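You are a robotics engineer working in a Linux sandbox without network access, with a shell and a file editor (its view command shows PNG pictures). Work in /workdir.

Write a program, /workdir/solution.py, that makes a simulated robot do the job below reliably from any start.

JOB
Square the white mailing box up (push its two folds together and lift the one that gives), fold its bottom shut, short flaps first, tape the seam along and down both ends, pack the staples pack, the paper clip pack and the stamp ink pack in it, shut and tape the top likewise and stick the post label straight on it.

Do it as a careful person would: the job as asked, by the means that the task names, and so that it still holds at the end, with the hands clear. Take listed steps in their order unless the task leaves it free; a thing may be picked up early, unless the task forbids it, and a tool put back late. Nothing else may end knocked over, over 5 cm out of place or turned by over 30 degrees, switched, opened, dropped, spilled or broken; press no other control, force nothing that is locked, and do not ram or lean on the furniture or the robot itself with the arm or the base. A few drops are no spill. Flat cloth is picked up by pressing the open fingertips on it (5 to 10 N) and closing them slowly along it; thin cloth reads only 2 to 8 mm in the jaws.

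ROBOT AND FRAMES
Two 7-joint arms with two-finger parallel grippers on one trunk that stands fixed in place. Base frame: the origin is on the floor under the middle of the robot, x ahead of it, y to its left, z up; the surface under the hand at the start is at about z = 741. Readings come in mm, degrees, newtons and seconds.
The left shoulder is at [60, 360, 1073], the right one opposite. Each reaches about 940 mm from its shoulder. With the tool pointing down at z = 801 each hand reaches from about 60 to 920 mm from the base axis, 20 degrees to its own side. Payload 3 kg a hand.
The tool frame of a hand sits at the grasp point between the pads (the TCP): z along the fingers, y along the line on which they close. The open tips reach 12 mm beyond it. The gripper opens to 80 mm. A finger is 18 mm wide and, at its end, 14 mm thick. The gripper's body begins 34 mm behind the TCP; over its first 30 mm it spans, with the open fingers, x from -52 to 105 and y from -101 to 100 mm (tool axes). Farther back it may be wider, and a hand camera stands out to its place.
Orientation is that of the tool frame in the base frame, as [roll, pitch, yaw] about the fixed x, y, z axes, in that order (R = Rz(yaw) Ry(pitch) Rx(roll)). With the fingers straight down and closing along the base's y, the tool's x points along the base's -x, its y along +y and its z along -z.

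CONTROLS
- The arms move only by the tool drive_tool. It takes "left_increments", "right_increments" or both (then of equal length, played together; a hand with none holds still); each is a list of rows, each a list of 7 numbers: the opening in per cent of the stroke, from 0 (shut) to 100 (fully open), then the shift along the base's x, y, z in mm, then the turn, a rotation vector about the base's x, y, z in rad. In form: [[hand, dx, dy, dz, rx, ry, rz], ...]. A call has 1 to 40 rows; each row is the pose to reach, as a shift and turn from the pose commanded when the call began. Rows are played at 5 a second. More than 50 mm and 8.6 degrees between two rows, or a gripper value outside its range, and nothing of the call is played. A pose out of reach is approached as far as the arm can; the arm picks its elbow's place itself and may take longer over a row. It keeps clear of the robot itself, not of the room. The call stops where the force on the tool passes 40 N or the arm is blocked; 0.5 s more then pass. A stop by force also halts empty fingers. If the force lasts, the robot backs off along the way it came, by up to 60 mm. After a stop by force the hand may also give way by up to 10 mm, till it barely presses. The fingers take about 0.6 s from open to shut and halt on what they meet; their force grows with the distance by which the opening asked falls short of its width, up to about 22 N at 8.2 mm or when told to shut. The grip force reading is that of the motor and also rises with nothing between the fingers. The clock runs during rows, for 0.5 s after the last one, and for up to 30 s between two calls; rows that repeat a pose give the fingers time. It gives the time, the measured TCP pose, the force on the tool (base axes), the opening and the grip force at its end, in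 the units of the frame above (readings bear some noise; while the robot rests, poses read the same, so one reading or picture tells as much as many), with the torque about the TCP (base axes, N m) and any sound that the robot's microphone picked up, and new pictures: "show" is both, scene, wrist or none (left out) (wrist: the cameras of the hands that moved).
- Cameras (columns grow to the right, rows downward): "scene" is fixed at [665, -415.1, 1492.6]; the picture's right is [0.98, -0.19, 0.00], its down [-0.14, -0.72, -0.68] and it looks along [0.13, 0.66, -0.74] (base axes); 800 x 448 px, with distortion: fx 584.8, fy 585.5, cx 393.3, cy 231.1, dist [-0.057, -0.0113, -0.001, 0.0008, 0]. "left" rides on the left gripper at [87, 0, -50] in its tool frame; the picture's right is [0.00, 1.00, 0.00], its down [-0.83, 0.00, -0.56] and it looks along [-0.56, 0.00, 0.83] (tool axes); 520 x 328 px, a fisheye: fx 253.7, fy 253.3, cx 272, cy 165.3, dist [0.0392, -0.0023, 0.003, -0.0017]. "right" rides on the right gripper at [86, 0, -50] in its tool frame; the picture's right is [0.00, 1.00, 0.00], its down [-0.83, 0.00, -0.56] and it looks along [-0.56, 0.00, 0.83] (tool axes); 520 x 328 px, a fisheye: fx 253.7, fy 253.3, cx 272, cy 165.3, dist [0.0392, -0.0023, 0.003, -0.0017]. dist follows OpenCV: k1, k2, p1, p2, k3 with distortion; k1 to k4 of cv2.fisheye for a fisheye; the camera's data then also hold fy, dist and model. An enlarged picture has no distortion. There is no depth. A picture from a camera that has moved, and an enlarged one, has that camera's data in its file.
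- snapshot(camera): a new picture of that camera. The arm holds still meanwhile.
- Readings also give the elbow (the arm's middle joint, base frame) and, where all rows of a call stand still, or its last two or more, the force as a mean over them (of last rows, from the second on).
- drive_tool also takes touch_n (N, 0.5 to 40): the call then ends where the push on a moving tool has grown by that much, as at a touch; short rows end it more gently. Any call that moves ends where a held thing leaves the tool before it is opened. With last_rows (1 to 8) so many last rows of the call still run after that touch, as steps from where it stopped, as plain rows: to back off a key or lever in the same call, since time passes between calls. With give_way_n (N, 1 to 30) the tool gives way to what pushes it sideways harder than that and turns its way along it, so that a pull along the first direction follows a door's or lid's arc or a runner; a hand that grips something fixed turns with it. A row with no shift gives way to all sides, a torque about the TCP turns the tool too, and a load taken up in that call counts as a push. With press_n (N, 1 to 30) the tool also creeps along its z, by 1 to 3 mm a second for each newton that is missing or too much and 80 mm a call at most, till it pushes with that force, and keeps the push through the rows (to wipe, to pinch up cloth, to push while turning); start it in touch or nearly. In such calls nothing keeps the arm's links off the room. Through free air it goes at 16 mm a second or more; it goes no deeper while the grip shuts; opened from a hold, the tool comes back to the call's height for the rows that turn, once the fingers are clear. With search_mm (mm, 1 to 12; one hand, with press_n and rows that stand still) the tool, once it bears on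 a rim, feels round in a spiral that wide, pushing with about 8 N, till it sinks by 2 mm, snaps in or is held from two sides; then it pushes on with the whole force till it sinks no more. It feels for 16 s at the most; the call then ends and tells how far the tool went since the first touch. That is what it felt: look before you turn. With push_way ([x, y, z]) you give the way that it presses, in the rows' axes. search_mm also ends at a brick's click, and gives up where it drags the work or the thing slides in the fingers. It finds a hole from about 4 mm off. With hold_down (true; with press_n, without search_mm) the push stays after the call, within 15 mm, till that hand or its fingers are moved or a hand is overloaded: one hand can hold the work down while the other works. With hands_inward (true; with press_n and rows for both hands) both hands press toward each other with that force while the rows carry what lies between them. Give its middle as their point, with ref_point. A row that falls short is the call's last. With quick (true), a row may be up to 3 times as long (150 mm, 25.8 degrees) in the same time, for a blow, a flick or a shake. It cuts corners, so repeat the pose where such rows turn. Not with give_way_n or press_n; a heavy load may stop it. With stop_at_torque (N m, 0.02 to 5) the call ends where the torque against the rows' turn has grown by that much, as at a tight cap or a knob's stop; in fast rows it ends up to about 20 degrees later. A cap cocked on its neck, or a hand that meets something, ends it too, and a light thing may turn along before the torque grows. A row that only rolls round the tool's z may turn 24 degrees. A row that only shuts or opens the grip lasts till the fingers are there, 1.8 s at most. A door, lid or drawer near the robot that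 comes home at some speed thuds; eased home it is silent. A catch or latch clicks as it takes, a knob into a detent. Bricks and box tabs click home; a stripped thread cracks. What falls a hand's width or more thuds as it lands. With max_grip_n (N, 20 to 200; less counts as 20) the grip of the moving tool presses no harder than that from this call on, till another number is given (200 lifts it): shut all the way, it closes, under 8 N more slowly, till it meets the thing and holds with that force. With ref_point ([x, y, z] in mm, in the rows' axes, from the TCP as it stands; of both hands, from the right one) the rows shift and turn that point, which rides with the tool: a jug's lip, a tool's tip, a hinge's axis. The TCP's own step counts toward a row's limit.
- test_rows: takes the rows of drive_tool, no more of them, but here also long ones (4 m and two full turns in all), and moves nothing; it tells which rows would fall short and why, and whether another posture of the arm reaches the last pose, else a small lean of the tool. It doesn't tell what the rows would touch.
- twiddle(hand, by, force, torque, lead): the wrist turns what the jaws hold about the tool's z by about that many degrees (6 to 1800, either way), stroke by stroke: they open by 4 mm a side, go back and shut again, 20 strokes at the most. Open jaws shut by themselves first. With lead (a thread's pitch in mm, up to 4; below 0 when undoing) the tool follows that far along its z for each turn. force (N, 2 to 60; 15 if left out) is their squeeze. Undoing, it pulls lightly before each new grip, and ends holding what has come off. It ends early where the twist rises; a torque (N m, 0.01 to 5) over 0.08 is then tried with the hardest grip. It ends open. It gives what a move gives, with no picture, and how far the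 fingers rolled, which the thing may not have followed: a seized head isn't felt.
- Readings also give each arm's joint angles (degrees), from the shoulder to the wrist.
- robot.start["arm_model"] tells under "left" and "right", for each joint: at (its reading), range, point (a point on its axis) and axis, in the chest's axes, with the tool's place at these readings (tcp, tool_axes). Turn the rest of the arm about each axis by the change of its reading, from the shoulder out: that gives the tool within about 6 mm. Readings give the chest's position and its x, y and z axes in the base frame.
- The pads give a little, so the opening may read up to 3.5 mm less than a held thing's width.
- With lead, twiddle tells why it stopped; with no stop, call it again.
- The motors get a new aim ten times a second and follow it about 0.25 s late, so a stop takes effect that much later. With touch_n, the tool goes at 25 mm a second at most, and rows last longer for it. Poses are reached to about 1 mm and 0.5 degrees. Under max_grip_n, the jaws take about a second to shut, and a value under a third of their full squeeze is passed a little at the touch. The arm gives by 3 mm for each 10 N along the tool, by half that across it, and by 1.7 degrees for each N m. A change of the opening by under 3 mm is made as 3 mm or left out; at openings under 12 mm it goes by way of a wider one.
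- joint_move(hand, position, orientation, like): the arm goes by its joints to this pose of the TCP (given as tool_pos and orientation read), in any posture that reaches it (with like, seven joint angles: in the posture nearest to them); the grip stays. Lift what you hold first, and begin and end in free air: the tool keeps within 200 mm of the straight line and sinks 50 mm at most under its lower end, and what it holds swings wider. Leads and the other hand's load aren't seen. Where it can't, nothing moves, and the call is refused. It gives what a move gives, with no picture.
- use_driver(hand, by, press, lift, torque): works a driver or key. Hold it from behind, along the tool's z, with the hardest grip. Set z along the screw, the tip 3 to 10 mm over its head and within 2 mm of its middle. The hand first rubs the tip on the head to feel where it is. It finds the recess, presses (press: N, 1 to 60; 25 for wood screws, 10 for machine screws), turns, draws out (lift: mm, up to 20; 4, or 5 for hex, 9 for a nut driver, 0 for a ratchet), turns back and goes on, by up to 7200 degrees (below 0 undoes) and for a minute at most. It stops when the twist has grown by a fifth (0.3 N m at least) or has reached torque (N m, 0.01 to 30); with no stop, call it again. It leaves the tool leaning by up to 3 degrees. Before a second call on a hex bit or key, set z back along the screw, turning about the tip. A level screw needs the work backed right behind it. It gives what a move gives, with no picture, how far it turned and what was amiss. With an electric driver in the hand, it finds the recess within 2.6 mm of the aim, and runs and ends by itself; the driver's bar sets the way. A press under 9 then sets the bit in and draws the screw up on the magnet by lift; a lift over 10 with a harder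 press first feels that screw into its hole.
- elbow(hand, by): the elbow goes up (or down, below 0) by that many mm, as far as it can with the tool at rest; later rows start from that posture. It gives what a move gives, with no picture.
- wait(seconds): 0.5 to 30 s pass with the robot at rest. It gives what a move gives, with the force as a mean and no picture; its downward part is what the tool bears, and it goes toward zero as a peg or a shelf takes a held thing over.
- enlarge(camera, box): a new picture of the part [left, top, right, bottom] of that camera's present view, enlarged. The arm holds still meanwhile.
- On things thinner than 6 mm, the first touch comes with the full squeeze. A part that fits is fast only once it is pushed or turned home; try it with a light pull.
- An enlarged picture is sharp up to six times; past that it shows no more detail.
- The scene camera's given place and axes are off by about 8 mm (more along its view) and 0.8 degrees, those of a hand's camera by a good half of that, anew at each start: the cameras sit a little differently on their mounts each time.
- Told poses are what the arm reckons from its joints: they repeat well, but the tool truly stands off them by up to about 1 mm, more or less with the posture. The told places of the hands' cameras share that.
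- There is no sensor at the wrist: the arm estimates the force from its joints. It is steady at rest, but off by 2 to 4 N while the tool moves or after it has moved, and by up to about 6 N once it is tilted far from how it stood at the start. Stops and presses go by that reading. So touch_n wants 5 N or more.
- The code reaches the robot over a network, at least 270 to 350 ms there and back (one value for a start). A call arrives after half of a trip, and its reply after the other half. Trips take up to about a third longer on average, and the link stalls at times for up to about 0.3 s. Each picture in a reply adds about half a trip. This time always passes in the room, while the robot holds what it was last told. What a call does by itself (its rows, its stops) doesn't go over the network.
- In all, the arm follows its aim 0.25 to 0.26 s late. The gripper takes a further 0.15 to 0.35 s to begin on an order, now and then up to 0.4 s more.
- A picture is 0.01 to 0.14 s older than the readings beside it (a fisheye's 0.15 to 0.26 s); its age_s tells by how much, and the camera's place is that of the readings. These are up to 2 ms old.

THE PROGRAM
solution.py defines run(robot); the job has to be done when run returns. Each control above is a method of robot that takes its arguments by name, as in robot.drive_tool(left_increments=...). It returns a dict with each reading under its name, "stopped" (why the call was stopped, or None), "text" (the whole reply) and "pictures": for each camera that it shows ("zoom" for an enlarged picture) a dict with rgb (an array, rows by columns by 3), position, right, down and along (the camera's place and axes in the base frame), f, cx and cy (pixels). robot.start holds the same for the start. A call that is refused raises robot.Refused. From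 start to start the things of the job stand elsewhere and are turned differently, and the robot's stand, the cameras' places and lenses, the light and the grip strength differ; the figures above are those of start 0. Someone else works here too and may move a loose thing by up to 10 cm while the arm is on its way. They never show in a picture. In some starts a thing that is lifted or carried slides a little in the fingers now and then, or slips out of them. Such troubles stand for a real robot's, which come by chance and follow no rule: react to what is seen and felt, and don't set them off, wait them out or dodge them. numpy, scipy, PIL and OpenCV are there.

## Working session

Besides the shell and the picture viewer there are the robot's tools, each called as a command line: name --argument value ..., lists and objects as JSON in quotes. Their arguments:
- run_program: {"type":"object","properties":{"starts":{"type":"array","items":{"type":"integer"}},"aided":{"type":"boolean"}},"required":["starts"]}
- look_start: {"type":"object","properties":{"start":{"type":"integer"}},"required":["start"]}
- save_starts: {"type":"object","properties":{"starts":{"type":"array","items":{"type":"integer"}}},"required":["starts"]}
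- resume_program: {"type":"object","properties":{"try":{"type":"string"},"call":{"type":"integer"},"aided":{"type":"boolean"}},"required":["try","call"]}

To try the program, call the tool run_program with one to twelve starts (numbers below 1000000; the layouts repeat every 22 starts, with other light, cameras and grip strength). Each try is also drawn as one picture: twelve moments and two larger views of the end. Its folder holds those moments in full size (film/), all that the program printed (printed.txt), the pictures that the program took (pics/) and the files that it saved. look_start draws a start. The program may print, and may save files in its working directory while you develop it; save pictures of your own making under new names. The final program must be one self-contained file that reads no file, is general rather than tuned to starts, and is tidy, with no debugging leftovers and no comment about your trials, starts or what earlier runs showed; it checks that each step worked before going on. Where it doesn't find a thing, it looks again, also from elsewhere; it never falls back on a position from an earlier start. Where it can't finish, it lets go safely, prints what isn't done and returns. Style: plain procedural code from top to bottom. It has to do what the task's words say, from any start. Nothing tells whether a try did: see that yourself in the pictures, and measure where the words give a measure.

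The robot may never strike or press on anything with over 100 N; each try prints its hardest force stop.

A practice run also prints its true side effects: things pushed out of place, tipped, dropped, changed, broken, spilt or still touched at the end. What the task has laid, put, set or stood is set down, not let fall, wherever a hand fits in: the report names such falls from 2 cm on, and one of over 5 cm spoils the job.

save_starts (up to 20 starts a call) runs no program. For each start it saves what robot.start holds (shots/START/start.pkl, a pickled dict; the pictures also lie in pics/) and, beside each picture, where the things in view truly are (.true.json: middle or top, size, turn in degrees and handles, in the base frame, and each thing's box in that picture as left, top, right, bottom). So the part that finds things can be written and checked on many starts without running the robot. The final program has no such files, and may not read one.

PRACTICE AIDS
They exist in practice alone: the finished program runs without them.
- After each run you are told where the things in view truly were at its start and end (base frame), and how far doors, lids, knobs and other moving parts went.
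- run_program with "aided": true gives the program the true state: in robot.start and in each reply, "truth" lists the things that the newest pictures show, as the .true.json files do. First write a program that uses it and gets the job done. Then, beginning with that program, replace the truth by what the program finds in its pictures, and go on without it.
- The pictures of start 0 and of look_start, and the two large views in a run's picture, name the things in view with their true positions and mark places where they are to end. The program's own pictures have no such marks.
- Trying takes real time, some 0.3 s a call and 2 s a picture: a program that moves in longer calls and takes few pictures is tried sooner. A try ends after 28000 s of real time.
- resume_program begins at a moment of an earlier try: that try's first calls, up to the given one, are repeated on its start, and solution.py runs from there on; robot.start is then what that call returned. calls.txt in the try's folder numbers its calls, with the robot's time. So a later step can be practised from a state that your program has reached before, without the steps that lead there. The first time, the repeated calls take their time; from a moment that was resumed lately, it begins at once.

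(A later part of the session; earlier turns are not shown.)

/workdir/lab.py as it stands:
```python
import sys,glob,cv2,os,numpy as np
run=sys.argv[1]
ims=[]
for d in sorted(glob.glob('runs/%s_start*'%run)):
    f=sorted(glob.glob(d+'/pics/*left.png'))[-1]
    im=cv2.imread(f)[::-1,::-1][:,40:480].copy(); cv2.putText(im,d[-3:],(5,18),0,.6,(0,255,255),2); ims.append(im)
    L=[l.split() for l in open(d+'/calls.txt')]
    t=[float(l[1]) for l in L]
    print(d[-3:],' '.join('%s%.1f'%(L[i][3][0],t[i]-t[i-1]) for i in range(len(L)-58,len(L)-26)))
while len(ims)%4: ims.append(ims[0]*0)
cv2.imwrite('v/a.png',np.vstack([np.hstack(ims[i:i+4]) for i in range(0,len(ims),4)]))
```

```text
truly, at the start (base frame, mm): white mailing box middle [712.0, 249.0, 739.0], turned -83.0 degrees; staples pack middle [644.0, 546.0, 763.0], turned -72.0 degrees; white mailing box inside top [668.0, 244.0, 816.0], turned -83.0 degrees; paper clip pack middle [731.0, 568.0, 760.0], turned -82.0 degrees; stamp ink pack middle [711.0, 465.0, 763.0], turned 12.0 degrees; post label middle [859.0, -61.0, 812.0], turned -76.0 degrees; white mailing box right bottom flap middle [650.0, 55.0, 741.0], turned to -0.0 degrees (shut 90.0, open 0.0); white mailing box back bottom flap middle [642.0, 90.0, 748.0], turned to 0.0 degrees (shut 90.0, open 0.0); white mailing box right wall middle [734.0, 65.0, 741.0], turned to 2.0 degrees (shut 90.0, open 0.0); white mailing box back wall middle [730.0, 100.0, 748.0], turned to 178.0 degrees (shut 90.0, open 0.0); white mailing box front bottom flap middle [624.0, 238.0, 739.0], turned to 0.0 degrees (shut 90.0, open 0.0); white mailing box right top flap middle [819.0, 76.0, 741.0], turned to -0.0 degrees (shut 90.0, open 0.0); white mailing box back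 top flap middle [818.0, 111.0, 748.0], turned to 0.0 degrees (shut 90.0, open 0.0); red tape gun middle [756.0, -190.0, 766.0], turned -78.0 degrees; white mailing box left bottom flap middle [624.0, 274.0, 745.0], turned to 0.0 degrees (shut 90.0, open 0.0); label feeder middle [891.0, -53.0, 775.0], turned -76.0 degrees
truly, at the end (base frame, mm): white mailing box middle [618.0, 194.0, 789.0], turned 0.0 degrees; post label middle [621.0, 159.0, 842.0], turned -89.0 degrees; red tape gun middle [756.0, -192.0, 766.0], turned -78.0 degrees; white mailing box back top flap middle [625.0, 79.0, 840.0], turned to 90.3 degrees (shut 90.0, open 0.0); white mailing box back wall middle [625.0, 41.0, 789.0], turned to 92.5 degrees (shut 90.0, open 0.0); white mailing box left top flap middle [548.0, 119.0, 835.0], turned to 92.1 degrees (shut 90.0, open 0.0); white mailing box front top flap middle [618.0, 156.0, 840.0], turned to 90.3 degrees (shut 90.0, open 0.0); white mailing box left wall middle [510.0, 117.0, 789.0], turned to 87.5 degrees (shut 90.0, open 0.0); order board middle [697.0, 518.0, 741.0], turned -76.0 degrees
truly, parts that move: white mailing box right bottom flap turns from 90 (shut) to 0 (open) degrees: -0 at the start, -0.2 to 152.1 on the way, 89.7 at the end; white mailing box back bottom flap turns from 90 (shut) to 0 (open) degrees: 0 at the start, 0 to 90.4 on the way, 90 at the end; white mailing box right wall turns from 90 (shut) to 0 (open) degrees: 2 at the start, 2 to 135 on the way, 87.5 at the end; white mailing box back wall turns from 90 (shut) to 0 (open) degrees: 178 at the start, 45 to 178 on the way, 92.5 at the end; white mailing box front bottom flap turns from 90 (shut) to 0 (open) degrees: 0 at the start, 0 to 90.4 on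 the way, 90.2 at the end; white mailing box right top flap turns from 90 (shut) to 0 (open) degrees: -0 at the start, -0 to 152.1 on the way, 92.2 at the end; white mailing box back top flap turns from 90 (shut) to 0 (open) degrees: 0 at the start, -107.4 to 90.4 on the way, 90.3 at the end; white mailing box left bottom flap turns from 90 (shut) to 0 (open) degrees: 0 at the start, 0 to 154 on the way, 90.3 at the end

start 199: the program ran to its end; ended at 1527 s after 720 calls; force stops 0; side effects: none; picture: runs/108_start199/film.png
truly, at the start (base frame, mm): white mailing box middle [711.0, -156.0, 735.0], turned -77.0 degrees; staples pack middle [808.0, 140.0, 759.0], turned -96.0 degrees; white mailing box inside top [667.0, -166.0, 812.0], turned -77.0 degrees; paper clip pack middle [896.0, 124.0, 757.0], turned -106.0 degrees; stamp ink pack middle [835.0, 38.0, 760.0], turned -12.0 degrees; post label middle [700.0, -484.0, 809.0], turned -121.0 degrees; white mailing box back bottom flap middle [659.0, -322.0, 745.0], turned to 0.0 degrees (shut 90.0, open 0.0); white mailing box right bottom flap middle [671.0, -355.0, 738.0], turned to -0.0 degrees (shut 90.0, open 0.0); white mailing box back wall middle [745.0, -302.0, 745.0], turned to 178.0 degrees (shut 90.0, open 0.0); white mailing box right wall middle [754.0, -336.0, 738.0], turned to 2.0 degrees (shut 90.0, open 0.0); white mailing box front bottom flap middle [624.0, -176.0, 735.0], turned to 0.0 degrees (shut 90.0, open 0.0); label feeder middle [728.0, -500.0, 771.0], turned -121.0 degrees; white mailing box left bottom flap middle [620.0, -141.0, 742.0], turned to 0.0 degrees (shut 90.0, open 0.0); red tape gun middle [507.0, -531.0, 763.0], turned -101.0 degrees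; white mailing box left wall middle [703.0, -122.0, 742.0], turned to 2.0 degrees (shut 90.0, open 0.0); white mailing box back top flap middle [832.0, -281.0, 745.0], turned to 0.0 degrees (shut 90.0, open 0.0)
truly, at the end (base frame, mm): white mailing box middle [643.0, -45.0, 786.0], turned -20.0 degrees; post label middle [635.0, -77.0, 839.0], turned -111.0 degrees; red tape gun middle [509.0, -528.0, 763.0], turned -101.0 degrees; white mailing box left top flap middle [551.0, -92.0, 830.0], turned to 93.6 degrees (shut 90.0, open 0.0); white mailing box front top flap middle [630.0, -81.0, 837.0], turned to 90.3 degrees (shut 90.0, open 0.0); white mailing box back top flap middle [609.0, -156.0, 837.0], turned to 90.3 degrees (shut 90.0, open 0.0); white mailing box back wall middle [596.0, -191.0, 786.0], turned to 92.5 degrees (shut 90.0, open 0.0); white mailing box left wall middle [515.0, -80.0, 786.0], turned to 87.5 degrees (shut 90.0, open 0.0); label feeder middle [728.0, -500.0, 771.0], turned -121.0 degrees
truly, parts that move: white mailing box back bottom flap turns from 90 (shut) to 0 (open) degrees: 0 at the start, 0 to 90.4 on the way, 90 at the end; white mailing box right bottom flap turns from 90 (shut) to 0 (open) degrees: -0 at the start, -0.2 to 153.9 on the way, 90.4 at the end; white mailing box back wall turns from 90 (shut) to 0 (open) degrees: 178 at the start, 45 to 178 on the way, 92.5 at the end; white mailing box right wall turns from 90 (shut) to 0 (open) degrees: 2 at the start, 2 to 135 on the way, 87.5 at the end; white mailing box front bottom flap turns from 90 (shut) to 0 (open) degrees: 0 at the start, -0.1 to 90.4 on the way, 90 at the end; white mailing box left bottom flap turns from 90 (shut) to 0 (open) degrees: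 0 at the start, 0 to 152.4 on the way, 89.7 at the end; white mailing box left wall turns from 90 (shut) to 0 (open) degrees: 2 at the start, 2 to 135 on the way, 87.5 at the end; white mailing box back top flap turns from 90 (shut) to 0 (open) degrees: 0 at the start, -107.5 to 90.4 on the way, 90.3 at the end

start 200: the program ran to its end; ended at 1447 s after 678 calls; force stops 0; side effects: none; picture: runs/108_start200/film.png
truly, at the start (base frame, mm): white mailing box middle [684.0, 70.0, 734.0], turned -72.0 degrees; staples pack middle [717.0, 377.0, 758.0], turned -78.0 degrees; white mailing box inside top [642.0, 56.0, 811.0], turned -72.0 degrees; paper clip pack middle [806.0, 388.0, 755.0], turned -88.0 degrees; stamp ink pack middle [774.0, 288.0, 758.0], turned 6.0 degrees; post label middle [836.0, -293.0, 807.0], turned -89.0 degrees; white mailing box back bottom flap middle [645.0, -100.0, 743.0], turned to 0.0 degrees (shut 90.0, open 0.0); white mailing box right bottom flap middle [659.0, -132.0, 736.0], turned to -0.0 degrees (shut 90.0, open 0.0); white mailing box back wall middle [730.0, -73.0, 743.0], turned to 178.0 degrees (shut 90.0, open 0.0); white mailing box right wall middle [740.0, -107.0, 736.0], turned to 2.0 degrees (shut 90.0, open 0.0); white mailing box right top flap middle [821.0, -81.0, 736.0], turned to -0.0 degrees (shut 90.0, open 0.0); white mailing box back top flap middle [814.0, -47.0, 743.0], turned to 0.0 degrees (shut 90.0, open 0.0); label feeder middle [869.0, -292.0, 770.0], turned -89.0 degrees; red tape gun middle [707.0, -365.0, 761.0], turned -85.0 degrees; white mailing box front bottom flap middle [600.0, 43.0, 734.0], turned to 0.0 degrees (shut 90.0, open 0.0); order board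 middle [767.0, 343.0, 736.0], turned -82.0 degrees
truly, at the end (base frame, mm): white mailing box middle [645.0, -74.0, 785.0], turned 171.0 degrees; post label middle [655.0, 45.0, 837.0], turned -99.0 degrees; red tape gun middle [706.0, -363.0, 761.0], turned -85.0 degrees; white mailing box right top flap middle [581.0, 15.0, 828.0], turned to 94.2 degrees (shut 90.0, open 0.0); white mailing box front top flap middle [651.0, -37.0, 835.0], turned to 90.3 degrees (shut 90.0, open 0.0); white mailing box back top flap middle [657.0, 40.0, 835.0], turned to 90.4 degrees (shut 90.0, open 0.0); white mailing box back wall middle [663.0, 78.0, 784.0], turned to 92.5 degrees (shut 90.0, open 0.0); white mailing box right wall middle [543.0, 20.0, 785.0], turned to 87.5 degrees (shut 90.0, open 0.0); order board middle [767.0, 343.0, 736.0], turned -82.0 degrees
truly, parts that move: white mailing box back bottom flap turns from 90 (shut) to 0 (open) degrees: 0 at the start, 0 to 90.4 on the way, 90 at the end; white mailing box right bottom flap turns from 90 (shut) to 0 (open) degrees: -0 at the start, -0.1 to 152.6 on the way, 89.8 at the end; white mailing box back wall turns from 90 (shut) to 0 (open) degrees: 178 at the start, 45 to 178 on the way, 92.5 at the end; white mailing box right wall turns from 90 (shut) to 0 (open) degrees: 2 at the start, 2 to 135 on the way, 87.5 at the end; white mailing box right top flap turns from 90 (shut) to 0 (open) degrees: -0 at the start, -0 to 155.4 on the way, 94.2 at the end; white mailing box back top flap turns from 90 (shut) to 0 (open) degrees: 0 at the start, -107 to 90.4 on the way, 90.4 at the end; white mailing box front bottom flap turns from 90 (shut) to 0 (open) degrees: 0 at the start, 0 to 90.4 on the way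, 90 at the end; white mailing box left bottom flap turns from 90 (shut) to 0 (open) degrees: 0 at the start, 0 to 154 on the way, 90.1 at the end

start 201: the program ran to its end; ended at 1471 s after 692 calls; force stops 0; side effects: none; picture: runs/108_start201/film.png
truly, at the start (base frame, mm): white mailing box middle [691.0, -114.0, 750.0], turned -101.0 degrees; staples pack middle [813.0, 150.0, 774.0], turned -97.0 degrees; white mailing box inside top [648.0, -105.0, 827.0], turned -101.0 degrees; paper clip pack middle [902.0, 133.0, 771.0], turned -107.0 degrees; stamp ink pack middle [839.0, 48.0, 774.0], turned -13.0 degrees; post label middle [753.0, -463.0, 823.0], turned -72.0 degrees; white mailing box back bottom flap middle [575.0, -243.0, 759.0], turned to 0.0 degrees (shut 90.0, open 0.0); white mailing box right bottom flap middle [572.0, -278.0, 752.0], turned to -0.0 degrees (shut 90.0, open 0.0); white mailing box back wall middle [662.0, -261.0, 759.0], turned to 178.0 degrees (shut 90.0, open 0.0); white mailing box right wall middle [655.0, -295.0, 752.0], turned to 2.0 degrees (shut 90.0, open 0.0); white mailing box right top flap middle [738.0, -312.0, 752.0], turned to -0.0 degrees (shut 90.0, open 0.0); white mailing box back top flap middle [749.0, -278.0, 759.0], turned to 0.0 degrees (shut 90.0, open 0.0); white mailing box front bottom flap middle [604.0, -96.0, 750.0], turned to 0.0 degrees (shut 90.0, open 0.0); white mailing box left bottom flap middle [615.0, -63.0, 756.0], turned to 0.0 degrees (shut 90.0, open 0.0); red tape gun middle [560.0, -535.0, 777.0], turned -86.0 degrees; label feeder middle [785.0, -452.0, 786.0], turned -72.0 degrees
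truly, at the end (base frame, mm): white mailing box middle [648.0, -171.0, 801.0], turned 173.0 degrees; post label middle [658.0, -53.0, 853.0], turned -97.0 degrees; red tape gun middle [560.0, -534.0, 777.0], turned -86.0 degrees; white mailing box back top flap middle [656.0, -56.0, 851.0], turned to 90.4 degrees (shut 90.0, open 0.0); white mailing box back wall middle [660.0, -18.0, 800.0], turned to 92.5 degrees (shut 90.0, open 0.0); white mailing box front top flap middle [652.0, -134.0, 851.0], turned to 90.3 degrees (shut 90.0, open 0.0); white mailing box right top flap middle [581.0, -84.0, 844.0], turned to 95.4 degrees (shut 90.0, open 0.0); white mailing box right wall middle [543.0, -81.0, 801.0], turned to 87.5 degrees (shut 90.0, open 0.0)
truly, parts that move: white mailing box back bottom flap turns from 90 (shut) to 0 (open) degrees: 0 at the start, 0 to 90.4 on the way, 90 at the end; white mailing box right bottom flap turns from 90 (shut) to 0 (open) degrees: -0 at the start, -0.1 to 153.8 on the way, 89.9 at the end; white mailing box back wall turns from 90 (shut) to 0 (open) degrees: 178 at the start, 45 to 178 on the way, 92.5 at the end; white mailing box right wall turns from 90 (shut) to 0 (open) degrees: 2 at the start, 2 to 135 on the way, 87.5 at the end; white mailing box right top flap turns from 90 (shut) to 0 (open) degrees: -0 at the start, -0 to 157.4 on the way, 95.4 at the end; white mailing box back top flap turns from 90 (shut) to 0 (open) degrees: 0 at the start, -105.5 to 90.5 on the way, 90.4 at the end; white mailing box front bottom flap turns from 90 (shut) to 0 (open) degrees: 0 at the start, -0.1 to 90.4 on the way, 90 at the end; white mailing box left bottom flap turns from 90 (shut) to 0 (open) degrees: 0 at the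 start, 0 to 154 on the way, 90.4 at the end

start 202: the program ran to its end; ended at 1513 s after 701 calls; force stops 0; side effects: none; picture: runs/108_start202/film.png
truly, at the start (base frame, mm): white mailing box middle [742.0, 20.0, 738.0], turned -90.0 degrees; staples pack middle [799.0, 300.0, 762.0], turned -86.0 degrees; white mailing box inside top [698.0, 21.0, 815.0], turned -90.0 degrees; paper clip pack middle [889.0, 299.0, 759.0], turned -96.0 degrees; stamp ink pack middle [844.0, 204.0, 762.0], turned -2.0 degrees; post label middle [826.0, -346.0, 811.0], turned -90.0 degrees; white mailing box back bottom flap middle [652.0, -129.0, 747.0], turned to 0.0 degrees (shut 90.0, open 0.0); white mailing box right bottom flap middle [656.0, -164.0, 741.0], turned to -0.0 degrees (shut 90.0, open 0.0); white mailing box front bottom flap middle [653.0, 21.0, 738.0], turned to 0.0 degrees (shut 90.0, open 0.0); white mailing box back wall middle [741.0, -130.0, 747.0], turned to 178.0 degrees (shut 90.0, open 0.0); white mailing box right wall middle [741.0, -165.0, 741.0], turned to 2.0 degrees (shut 90.0, open 0.0); white mailing box left bottom flap middle [657.0, 56.0, 745.0], turned to 0.0 degrees (shut 90.0, open 0.0); order board middle [844.0, 259.0, 740.0], turned -90.0 degrees; white mailing box left wall middle [742.0, 55.0, 745.0], turned to 2.0 degrees (shut 90.0, open 0.0); white mailing box back top flap middle [830.0, -131.0, 747.0], turned to 0.0 degrees (shut 90.0, open 0.0); white mailing box right top flap middle [826.0, -166.0, 741.0], turned to -0.0 degrees (shut 90.0, open 0.0)
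truly, at the end (base frame, mm): white mailing box middle [655.0, -77.0, 789.0], turned 171.0 degrees; post label middle [669.0, 42.0, 842.0], turned -99.0 degrees; red tape gun middle [665.0, -436.0, 765.0], turned -90.0 degrees; white mailing box right top flap middle [591.0, 12.0, 834.0], turned to 92.1 degrees (shut 90.0, open 0.0); white mailing box front top flap middle [661.0, -39.0, 839.0], turned to 90.3 degrees (shut 90.0, open 0.0); white mailing box back top flap middle [666.0, 38.0, 839.0], turned to 90.3 degrees (shut 90.0, open 0.0); white mailing box back wall middle [672.0, 76.0, 789.0], turned to 92.5 degrees (shut 90.0, open 0.0); white mailing box right wall middle [553.0, 17.0, 789.0], turned to 87.5 degrees (shut 90.0, open 0.0)
truly, parts that move: white mailing box back bottom flap turns from 90 (shut) to 0 (open) degrees: 0 at the start, 0 to 90.4 on the way, 90 at the end; white mailing box right bottom flap turns from 90 (shut) to 0 (open) degrees: -0 at the start, -0.1 to 150.9 on the way, 89.7 at the end; white mailing box front bottom flap turns from 90 (shut) to 0 (open) degrees: 0 at the start, 0 to 90.4 on the way, 90 at the end; white mailing box back wall turns from 90 (shut) to 0 (open) degrees: 178 at the start, 45 to 178 on the way, 92.5 at the end; white mailing box right wall turns from 90 (shut) to 0 (open) degrees: 2 at the start, 2 to 135 on the way, 87.5 at the end; white mailing box left bottom flap turns from 90 (shut) to 0 (open) degrees: 0 at the start, 0 to 153.1 on the way, 89.9 at the end; white mailing box left wall turns from 90 (shut) to 0 (open) degrees: 2 at the start, 2 to 135 on the way, 87.5 at the end; white mailing box back top flap turns from 90 (shut) to 0 (open) degrees: 0 at the start, -105.9 to 90.4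 on the way, 90.3 at the end
Could not tape the bottom: the tape gun has slipped out of the jaws.

start 203: the program ran to its end; ended at 1574 s after 723 calls; force stops 0; side effects: none; picture: runs/108_start203/film.png
truly, at the start (base frame, mm): staples pack middle [778.0, 336.0, 767.0], turned -88.0 degrees; white mailing box inside top [669.0, 33.0, 820.0], turned -112.0 degrees; paper clip pack middle [868.0, 332.0, 765.0], turned -98.0 degrees; stamp ink pack middle [819.0, 239.0, 768.0], turned -4.0 degrees; post label middle [826.0, -387.0, 817.0], turned -71.0 degrees; white mailing box back wall middle [655.0, -122.0, 753.0], turned to 178.0 degrees (shut 90.0, open 0.0); white mailing box back top flap middle [738.0, -155.0, 753.0], turned to 0.0 degrees (shut 90.0, open 0.0); white mailing box right bottom flap middle [564.0, -124.0, 746.0], turned to -0.0 degrees (shut 90.0, open 0.0); white mailing box back bottom flap middle [573.0, -90.0, 753.0], turned to 0.0 degrees (shut 90.0, open 0.0); red tape gun middle [668.0, -439.0, 771.0], turned -103.0 degrees; label feeder middle [857.0, -376.0, 779.0], turned -71.0 degrees; white mailing box left bottom flap middle [645.0, 81.0, 750.0], turned to 0.0 degrees (shut 90.0, open 0.0); white mailing box front top flap middle [793.0, -16.0, 743.0], turned to 0.0 degrees (shut 90.0, open 0.0); white mailing box front bottom flap middle [628.0, 50.0, 743.0], turned to 0.0 degrees (shut 90.0, open 0.0); white mailing box left wall middle [724.0, 50.0, 750.0], turned to 2.0 degrees (shut 90.0, open 0.0); white mailing box left top flap middle [803.0, 18.0, 750.0], turned to 0.0 degrees (shut 90.0, open 0.0)
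truly, at the end (base frame, mm): white mailing box middle [647.0, -44.0, 794.0], turned 174.0 degrees; post label middle [655.0, 75.0, 847.0], turned -96.0 degrees; red tape gun middle [667.0, -442.0, 771.0], turned -103.0 degrees; white mailing box right top flap middle [579.0, 42.0, 839.0], turned to 92.5 degrees (shut 90.0, open 0.0); white mailing box front top flap middle [651.0, -6.0, 845.0], turned to 90.3 degrees (shut 90.0, open 0.0); white mailing box back top flap middle [653.0, 71.0, 845.0], turned to 90.3 degrees (shut 90.0, open 0.0); white mailing box back wall middle [657.0, 109.0, 794.0], turned to 92.5 degrees (shut 90.0, open 0.0); white mailing box right wall middle [541.0, 44.0, 794.0], turned to 87.5 degrees (shut 90.0, open 0.0)
truly, parts that move: white mailing box back wall turns from 90 (shut) to 0 (open) degrees: 178 at the start, 45 to 178 on the way, 92.5 at the end; white mailing box back top flap turns from 90 (shut) to 0 (open) degrees: 0 at the start, -105.5 to 90.4 on the way, 90.3 at the end; white mailing box right bottom flap turns from 90 (shut) to 0 (open) degrees: -0 at the start, -0.1 to 153 on the way, 89.9 at the end; white mailing box back bottom flap turns from 90 (shut) to 0 (open) degrees: 0 at the start, 0 to 90.4 on the way, 90 at the end; white mailing box left bottom flap turns from 90 (shut) to 0 (open) degrees: 0 at the start, 0 to 152.9 on the way, 89.8 at the end; white mailing box front top flap turns from 90 (shut) to 0 (open) degrees: 0 at the start, -106.5 to 90.4 on the way, 90.3 at the end; white mailing box front bottom flap turns from 90 (shut) to 0 (open) degrees: 0 at the start, 0 to 90.4 on the way, 90 at the end; white mailing box left wall turns from 90 (shut) to 0 (open) degrees: 2 at the start,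 2 to 135 on the way, 87.5 at the end
Could not tape the top: the tape gun has slipped out of the jaws.

start 204: the program ran to its end; ended at 1491 s after 692 calls; force stops 0; side effects: none; picture: runs/108_start204/film.png
truly, at the start (base frame, mm): white mailing box middle [721.0, -79.0, 737.0], turned -112.0 degrees; staples pack middle [782.0, 246.0, 760.0], turned -89.0 degrees; white mailing box inside top [679.0, -63.0, 813.0], turned -112.0 degrees; paper clip pack middle [872.0, 242.0, 757.0], turned -99.0 degrees; stamp ink pack middle [822.0, 149.0, 760.0], turned -5.0 degrees; post label middle [811.0, -361.0, 809.0], turned -94.0 degrees; order board middle [825.0, 204.0, 738.0], turned -93.0 degrees; red tape gun middle [589.0, -454.0, 763.0], turned -92.0 degrees; white mailing box back wall middle [664.0, -218.0, 745.0], turned to 178.0 degrees (shut 90.0, open 0.0); white mailing box back bottom flap middle [582.0, -184.0, 745.0], turned to 0.0 degrees (shut 90.0, open 0.0); white mailing box back top flap middle [746.0, -252.0, 745.0], turned to 0.0 degrees (shut 90.0, open 0.0); label feeder middle [844.0, -363.0, 772.0], turned -94.0 degrees; white mailing box left bottom flap middle [656.0, -15.0, 743.0], turned to 0.0 degrees (shut 90.0, open 0.0); white mailing box front bottom flap middle [639.0, -46.0, 737.0], turned to 0.0 degrees (shut 90.0, open 0.0); white mailing box left wall middle [734.0, -47.0, 743.0], turned to 2.0 degrees (shut 90.0, open 0.0); white mailing box front top flap middle [803.0, -113.0, 737.0], turned to 0.0 degrees (shut 90.0, open 0.0)
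truly, at the end (base frame, mm): white mailing box middle [643.0, -106.0, 787.0], turned 169.0 degrees; post label middle [662.0, 12.0, 839.0], turned -102.0 degrees; red tape gun middle [591.0, -449.0, 763.0], turned -86.0 degrees; white mailing box right top flap middle [583.0, -14.0, 831.0], turned to 93.6 degrees (shut 90.0, open 0.0); white mailing box front top flap middle [651.0, -69.0, 837.0], turned to 90.3 degrees (shut 90.0, open 0.0); white mailing box back top flap middle [660.0, 8.0, 837.0], turned to 90.4 degrees (shut 90.0, open 0.0); white mailing box back wall middle [667.0, 46.0, 787.0], turned to 92.5 degrees (shut 90.0, open 0.0); white mailing box right wall middle [545.0, -8.0, 787.0], turned to 87.5 degrees (shut 90.0, open 0.0)
truly, parts that move: white mailing box back wall turns from 90 (shut) to 0 (open) degrees: 178 at the start, 45 to 178 on the way, 92.5 at the end; white mailing box back bottom flap turns from 90 (shut) to 0 (open) degrees: 0 at the start, 0 to 90.4 on the way, 90 at the end; white mailing box back top flap turns from 90 (shut) to 0 (open) degrees: 0 at the start, -106.5 to 90.4 on the way, 90.4 at the end; white mailing box left bottom flap turns from 90 (shut) to 0 (open) degrees: 0 at the start, 0 to 152.4 on the way, 89.7 at the end; white mailing box front bottom flap turns from 90 (shut) to 0 (open) degrees: 0 at the start, 0 to 90.4 on the way, 90 at the end; white mailing box left wall turns from 90 (shut) to 0 (open) degrees: 2 at the start, 2 to 135 on the way, 87.5 at the end; white mailing box front top flap turns from 90 (shut) to 0 (open) degrees: 0 at the start, -110.5 to 90.4 on the way, 90.3 at the end; white mailing box left top flap turns from 90 (shut) to 0 (open) degrees: 0 at the start, -0.1 to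 153.8 on the way, 93.1 at the end

start 205: the program ran to its end; ended at 1506 s after 699 calls; force stops 1, the hardest at 40 N; side effects: none; picture: runs/108_start205/film.png
truly, at the start (base frame, mm): white mailing box middle [693.0, -157.0, 732.0], turned -110.0 degrees; staples pack middle [829.0, 139.0, 756.0], turned -101.0 degrees; white mailing box inside top [651.0, -142.0, 809.0], turned -110.0 degrees; paper clip pack middle [916.0, 116.0, 754.0], turned -111.0 degrees; stamp ink pack middle [849.0, 36.0, 757.0], turned -17.0 degrees; post label middle [707.0, -487.0, 806.0], turned -133.0 degrees; white mailing box back bottom flap middle [557.0, -267.0, 741.0], turned to 0.0 degrees (shut 90.0, open 0.0); white mailing box right bottom flap middle [549.0, -301.0, 735.0], turned to -0.0 degrees (shut 90.0, open 0.0); white mailing box back wall middle [641.0, -298.0, 741.0], turned to 178.0 degrees (shut 90.0, open 0.0); white mailing box right wall middle [628.0, -331.0, 735.0], turned to 2.0 degrees (shut 90.0, open 0.0); white mailing box front bottom flap middle [610.0, -126.0, 732.0], turned to 0.0 degrees (shut 90.0, open 0.0); white mailing box left bottom flap middle [626.0, -95.0, 739.0], turned to 0.0 degrees (shut 90.0, open 0.0); white mailing box back top flap middle [724.0, -329.0, 741.0], turned to 0.0 degrees (shut 90.0, open 0.0); white mailing box left wall middle [705.0, -124.0, 739.0], turned to 2.0 degrees (shut 90.0, open 0.0); order board middle [862.0, 89.0, 735.0], turned -105.0 degrees; white mailing box front top flap middle [776.0, -188.0, 732.0], turned to 0.0 degrees (shut 90.0, open 0.0)
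truly, at the end (base frame, mm): white mailing box middle [649.0, -200.0, 783.0], turned -180.0 degrees; post label middle [645.0, -81.0, 835.0], turned -90.0 degrees; red tape gun middle [519.0, -574.0, 760.0], turned -110.0 degrees; white mailing box back top flap middle [643.0, -85.0, 833.0], turned to 90.3 degrees (shut 90.0, open 0.0); white mailing box back wall middle [642.0, -47.0, 783.0], turned to 92.5 degrees (shut 90.0, open 0.0); white mailing box right top flap middle [572.0, -122.0, 828.0], turned to 93.1 degrees (shut 90.0, open 0.0); white mailing box front top flap middle [649.0, -162.0, 833.0], turned to 90.3 degrees (shut 90.0, open 0.0); white mailing box right wall middle [534.0, -124.0, 783.0], turned to 87.5 degrees (shut 90.0, open 0.0); label feeder middle [731.0, -510.0, 768.0], turned -133.0 degrees
truly, parts that move: white mailing box back bottom flap turns from 90 (shut) to 0 (open) degrees: 0 at the start, 0 to 90.4 on the way, 90.1 at the end; white mailing box right bottom flap turns from 90 (shut) to 0 (open) degrees: -0 at the start, -0.1 to 153.2 on the way, 89.9 at the end; white mailing box back wall turns from 90 (shut) to 0 (open) degrees: 178 at the start, 45 to 178 on the way, 92.5 at the end; white mailing box right wall turns from 90 (shut) to 0 (open) degrees: 2 at the start, 2 to 135 on the way, 87.5 at the end; white mailing box front bottom flap turns from 90 (shut) to 0 (open) degrees: 0 at the start, 0 to 90.4 on the way, 90 at the end; white mailing box left bottom flap turns from 90 (shut) to 0 (open) degrees: 0 at the start, 0 to 152 on the way, 89.7 at the end; white mailing box back top flap turns from 90 (shut) to 0 (open) degrees: 0 at the start, -106 to 90.4 on the way, 90.3 at the end; white mailing box left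 wall turns from 90 (shut) to 0 (open) degrees: 2 at the start, 2 to 135 on the way, 87.5 at the end

start 206: the program ran to its end; ended at 1488 s after 709 calls; force stops 0; side effects: none; picture: runs/108_start206/film.png
truly, at the start (base frame, mm): staples pack middle [727.0, 486.0, 767.0], turned -68.0 degrees; white mailing box inside top [668.0, 180.0, 820.0], turned -93.0 degrees; paper clip pack middle [812.0, 514.0, 764.0], turned -78.0 degrees; stamp ink pack middle [799.0, 410.0, 767.0], turned 16.0 degrees; post label middle [924.0, -170.0, 816.0], turned -89.0 degrees; white mailing box back bottom flap middle [617.0, 32.0, 752.0], turned to 0.0 degrees (shut 90.0, open 0.0); white mailing box right bottom flap middle [619.0, -3.0, 746.0], turned to -0.0 degrees (shut 90.0, open 0.0); white mailing box back wall middle [705.0, 28.0, 752.0], turned to 178.0 degrees (shut 90.0, open 0.0); white mailing box back top flap middle [794.0, 24.0, 752.0], turned to 0.0 degrees (shut 90.0, open 0.0); white mailing box front bottom flap middle [624.0, 182.0, 743.0], turned to 0.0 degrees (shut 90.0, open 0.0); white mailing box left bottom flap middle [630.0, 217.0, 750.0], turned to 0.0 degrees (shut 90.0, open 0.0); white mailing box left wall middle [714.0, 213.0, 750.0], turned to 2.0 degrees (shut 90.0, open 0.0); white mailing box front top flap middle [802.0, 173.0, 743.0], turned to 0.0 degrees (shut 90.0, open 0.0); white mailing box left top flap middle [799.0, 209.0, 750.0], turned to 0.0 degrees (shut 90.0, open 0.0); red tape gun middle [767.0, -269.0, 770.0], turned -65.0 degrees; mailing box leaflet middle [1000.0, 158.0, 874.0], turned -74.0 degrees
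truly, at the end (base frame, mm): white mailing box middle [662.0, 141.0, 794.0], turned -6.0 degrees; post label middle [659.0, 107.0, 846.0], turned -96.0 degrees; red tape gun middle [766.0, -268.0, 770.0], turned -65.0 degrees; white mailing box left top flap middle [584.0, 73.0, 839.0], turned to 92.4 degrees (shut 90.0, open 0.0); white mailing box back wall middle [652.0, -12.0, 794.0], turned to 92.5 degrees (shut 90.0, open 0.0); white mailing box back top flap middle [656.0, 26.0, 844.0], turned to 90.3 degrees (shut 90.0, open 0.0); white mailing box front top flap middle [658.0, 103.0, 844.0], turned to 90.3 degrees (shut 90.0, open 0.0); white mailing box left wall middle [546.0, 76.0, 794.0], turned to 87.5 degrees (shut 90.0, open 0.0)
truly, parts that move: white mailing box back bottom flap turns from 90 (shut) to 0 (open) degrees: 0 at the start, 0 to 90.4 on the way, 90 at the end; white mailing box right bottom flap turns from 90 (shut) to 0 (open) degrees: -0 at the start, -0.2 to 154.2 on the way, 89.9 at the end; white mailing box back wall turns from 90 (shut) to 0 (open) degrees: 178 at the start, 45 to 178 on the way, 92.5 at the end; white mailing box back top flap turns from 90 (shut) to 0 (open) degrees: 0 at the start, -106.1 to 90.4 on the way, 90.3 at the end; white mailing box front bottom flap turns from 90 (shut) to 0 (open) degrees: 0 at the start, 0 to 90.4 on the way, 90 at the end; white mailing box left bottom flap turns from 90 (shut) to 0 (open) degrees: 0 at the start, 0 to 153.2 on the way, 90 at the end; white mailing box left wall turns from 90 (shut) to 0 (open) degrees: 2 at the start, 2 to 135 on the way, 87.5 at the end; white mailing box front top flap turns from 90 (shut) to 0 (open) degrees: 0 at the start, -107 to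 90.4 on the way, 90.3 at the end
Could not pack the stamp ink pack: the jaws missed the stamp ink pack.
```

```bash
cd /workdir; md5sum solution.py final_108.py; cat proof.py | head -30; python3 proof.py 108 183 196 197 198; python3 proof.py 108 199 200 201 202; python3 proof.py 108 203 204 205 206; python3 lab.py 108; python3 - <<'E'
for s in (204,205):
    L=[l.split() for l in open('runs/108_start%d/calls.txt'%s)]
    k="".join({'snapshot':'s','drive_tool':'d','joint_move':'j','wait':'w'}.get(l[3],'?') for l in L)
    w=k.index('w'); i=k.rindex('s',0,w); t=[float(l[1]) for l in L[i:w+1]]
    print(s,i+1,k[i:w+1],[round(b-a,1) for a,b in zip(t,t[1:])])
E
```

```text
ce916637205e5ee4a8de59764799ad99  solution.py
ce916637205e5ee4a8de59764799ad99  final_108.py
import sys,glob,cv2,os,numpy as np
run=sys.argv[1]; starts=sys.argv[2:]
rows=[]
for s in starts:
    d='runs/%s_start%s/pics/'%(run,s)
    fs=sorted(os.path.basename(f) for f in glob.glob(d+'*.png'))
    n=[int(f[:3]) for f in fs]
    gaps=[i for i in range(1,len(n)) if n[i]-n[i-1]>38]
    b,t=gaps[0],gaps[-1]
    # packed: last left,scene,left triple
    k=[i for i in range(len(fs)-2) if 'left' in fs[i] and 'scene' in fs[i+1] and 'left' in fs[i+2] and n[i+2]-n[i]<=3][-1]
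    pick=[fs[b+2],fs[b+3],fs[k+3],fs[t+2],fs[t+3]]
    ims=[]
    for f in pick:
        im=cv2.imread(d+f)[::-1,::-1].copy(); im=im[:,70:450]
        im=im.copy(); cv2.putText(im,s+' '+f[:-4],(5,18),0,.55,(0,255,255),2); ims.append(im)
    rows.append(np.hstack(ims))
cv2.imwrite('v/%s.png'%starts[0],np.vstack(rows))
183 d1.1 j2.6 j2.3 d1.2 s0.3 j2.5 j2.0 d1.1 s0.5 d4.0 d4.1 d1.2 d1.5 d1.7 d1.4 d1.7 d1.6 d4.0 s0.5 j2.1 j1.6 j1.5 d1.1 s0.4 s0.6 d7.7 d1.5 j2.5 j2.5 d1.1 d4.2 d1.4
196 j2.2 d1.0 j3.4 d1.0 s0.3 j2.5 j2.0 d1.0 s0.4 d3.8 d4.0 d1.0 d1.5 d1.6 d1.4 d1.7 d2.1 d4.0 s0.3 j3.1 j2.9 j1.9 d1.7 s0.4 s0.5 d7.6 d1.4 j2.5 j2.2 d1.1 d4.0 d1.4
197 d1.0 s0.3 j2.5 j2.0 d1.0 s0.3 d3.7 d4.1 d1.0 d1.2 d1.6 d1.4 d1.6 d1.2 d3.8 s0.3 j2.2 j1.9 j2.0 j1.7 d1.0 s0.3 s0.5 d7.6 d1.4 j2.4 j2.3 d1.0 d4.0 d1.4 d4.4 d1.4
198 j2.3 d1.1 j2.7 j2.4 d1.1 s0.5 j2.4 j1.8 d1.1 s0.4 d3.9 d4.2 d1.0 d1.5 d1.6 d1.5 d1.7 d1.5 d3.9 s0.3 j1.9 j2.4 j1.4 d1.1 s0.4 s0.5 d7.8 d1.5 j2.4 j2.3 d1.1 d4.0
199 d1.0 s0.4 j2.5 j2.1 d1.0 s0.4 d3.9 d4.2 d1.0 d1.5 d1.7 d1.4 d1.7 d1.5 d3.9 s0.4 j2.5 j1.7 j2.0 d1.0 s0.4 s0.5 d7.6 d1.5 j2.5 j2.2 j2.1 j2.0 j1.4 d1.1 d4.0 d2.1
200 d1.0 j2.2 j2.1 d1.0 s0.3 j2.2 j1.7 d1.1 s0.3 d3.9 d4.1 d1.0 d1.5 d1.6 d1.3 d1.6 d1.5 d3.8 s0.4 j2.3 j2.2 j1.8 d1.0 s0.3 s0.6 d7.7 d1.4 j2.3 j2.3 d1.1 d4.0 d1.2
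201 j1.9 d1.0 j3.5 d1.0 s0.4 j2.6 j2.1 d1.0 s0.4 d3.8 d4.3 d1.0 d1.4 d1.7 d1.4 d1.6 d1.5 d3.8 s0.4 j2.3 j2.1 j2.2 j1.3 d1.1 s0.3 s0.5 d7.7 d1.7 j2.4 j2.4 d1.1 d4.1
202 j2.5 d1.0 j3.3 d1.0 s0.3 j2.2 j1.7 d1.0 s0.4 d3.8 d3.9 d1.1 d1.5 d1.6 d1.4 d1.6 d1.6 d3.8 s0.3 j2.2 j2.2 j1.6 d1.0 s0.3 s0.5 d7.6 d1.4 j2.5 j2.3 d1.1 d4.0 d1.4
203 j2.6 d1.8 s0.4 j2.6 j2.3 d1.0 s0.4 d3.8 d4.1 d1.0 d1.5 d1.7 d1.6 d1.7 d1.4 d3.9 s0.4 j2.3 j2.1 j2.1 j1.8 d1.0 s0.4 s0.4 d7.6 d1.5 j2.4 j2.4 d1.0 d4.2 d1.5 d4.5
204 j3.3 d1.1 s0.3 j2.2 j1.8 d1.0 s0.3 d3.9 d4.0 d1.1 d1.4 d1.7 d1.5 d1.6 d1.5 d3.9 s0.3 j2.2 j2.1 j1.9 d1.0 s0.4 s0.4 d7.6 d1.5 j2.4 j2.3 d1.1 d4.0 d1.5 d4.4 d2.2
205 d1.0 j2.4 j2.5 d1.1 s0.3 j2.5 j1.9 d1.1 s0.3 d3.9 d4.1 d1.0 d1.5 d1.6 d1.5 d1.7 d1.3 d3.9 s0.4 j2.1 j1.7 j1.5 d1.1 s0.3 s0.6 d7.6 d1.7 j2.4 j2.4 d1.1 d4.0 d1.3
206 j2.7 d1.0 j2.3 j2.2 d1.0 s0.3 j2.2 j1.8 d1.0 s0.3 d3.8 d4.0 d1.0 d1.5 d1.6 d1.4 d1.6 d1.4 d3.8 s0.3 j1.9 j2.1 j1.2 d1.0 s0.4 s0.4 d7.6 d1.4 j3.1 j2.2 d1.0 d4.0
204 106 sdddddw [2.8, 6.3, 4.2, 3.8, 5.6, 3.8]
205 107 sdddddw [2.9, 6.3, 4.7, 3.3, 5.6, 3.9]
```

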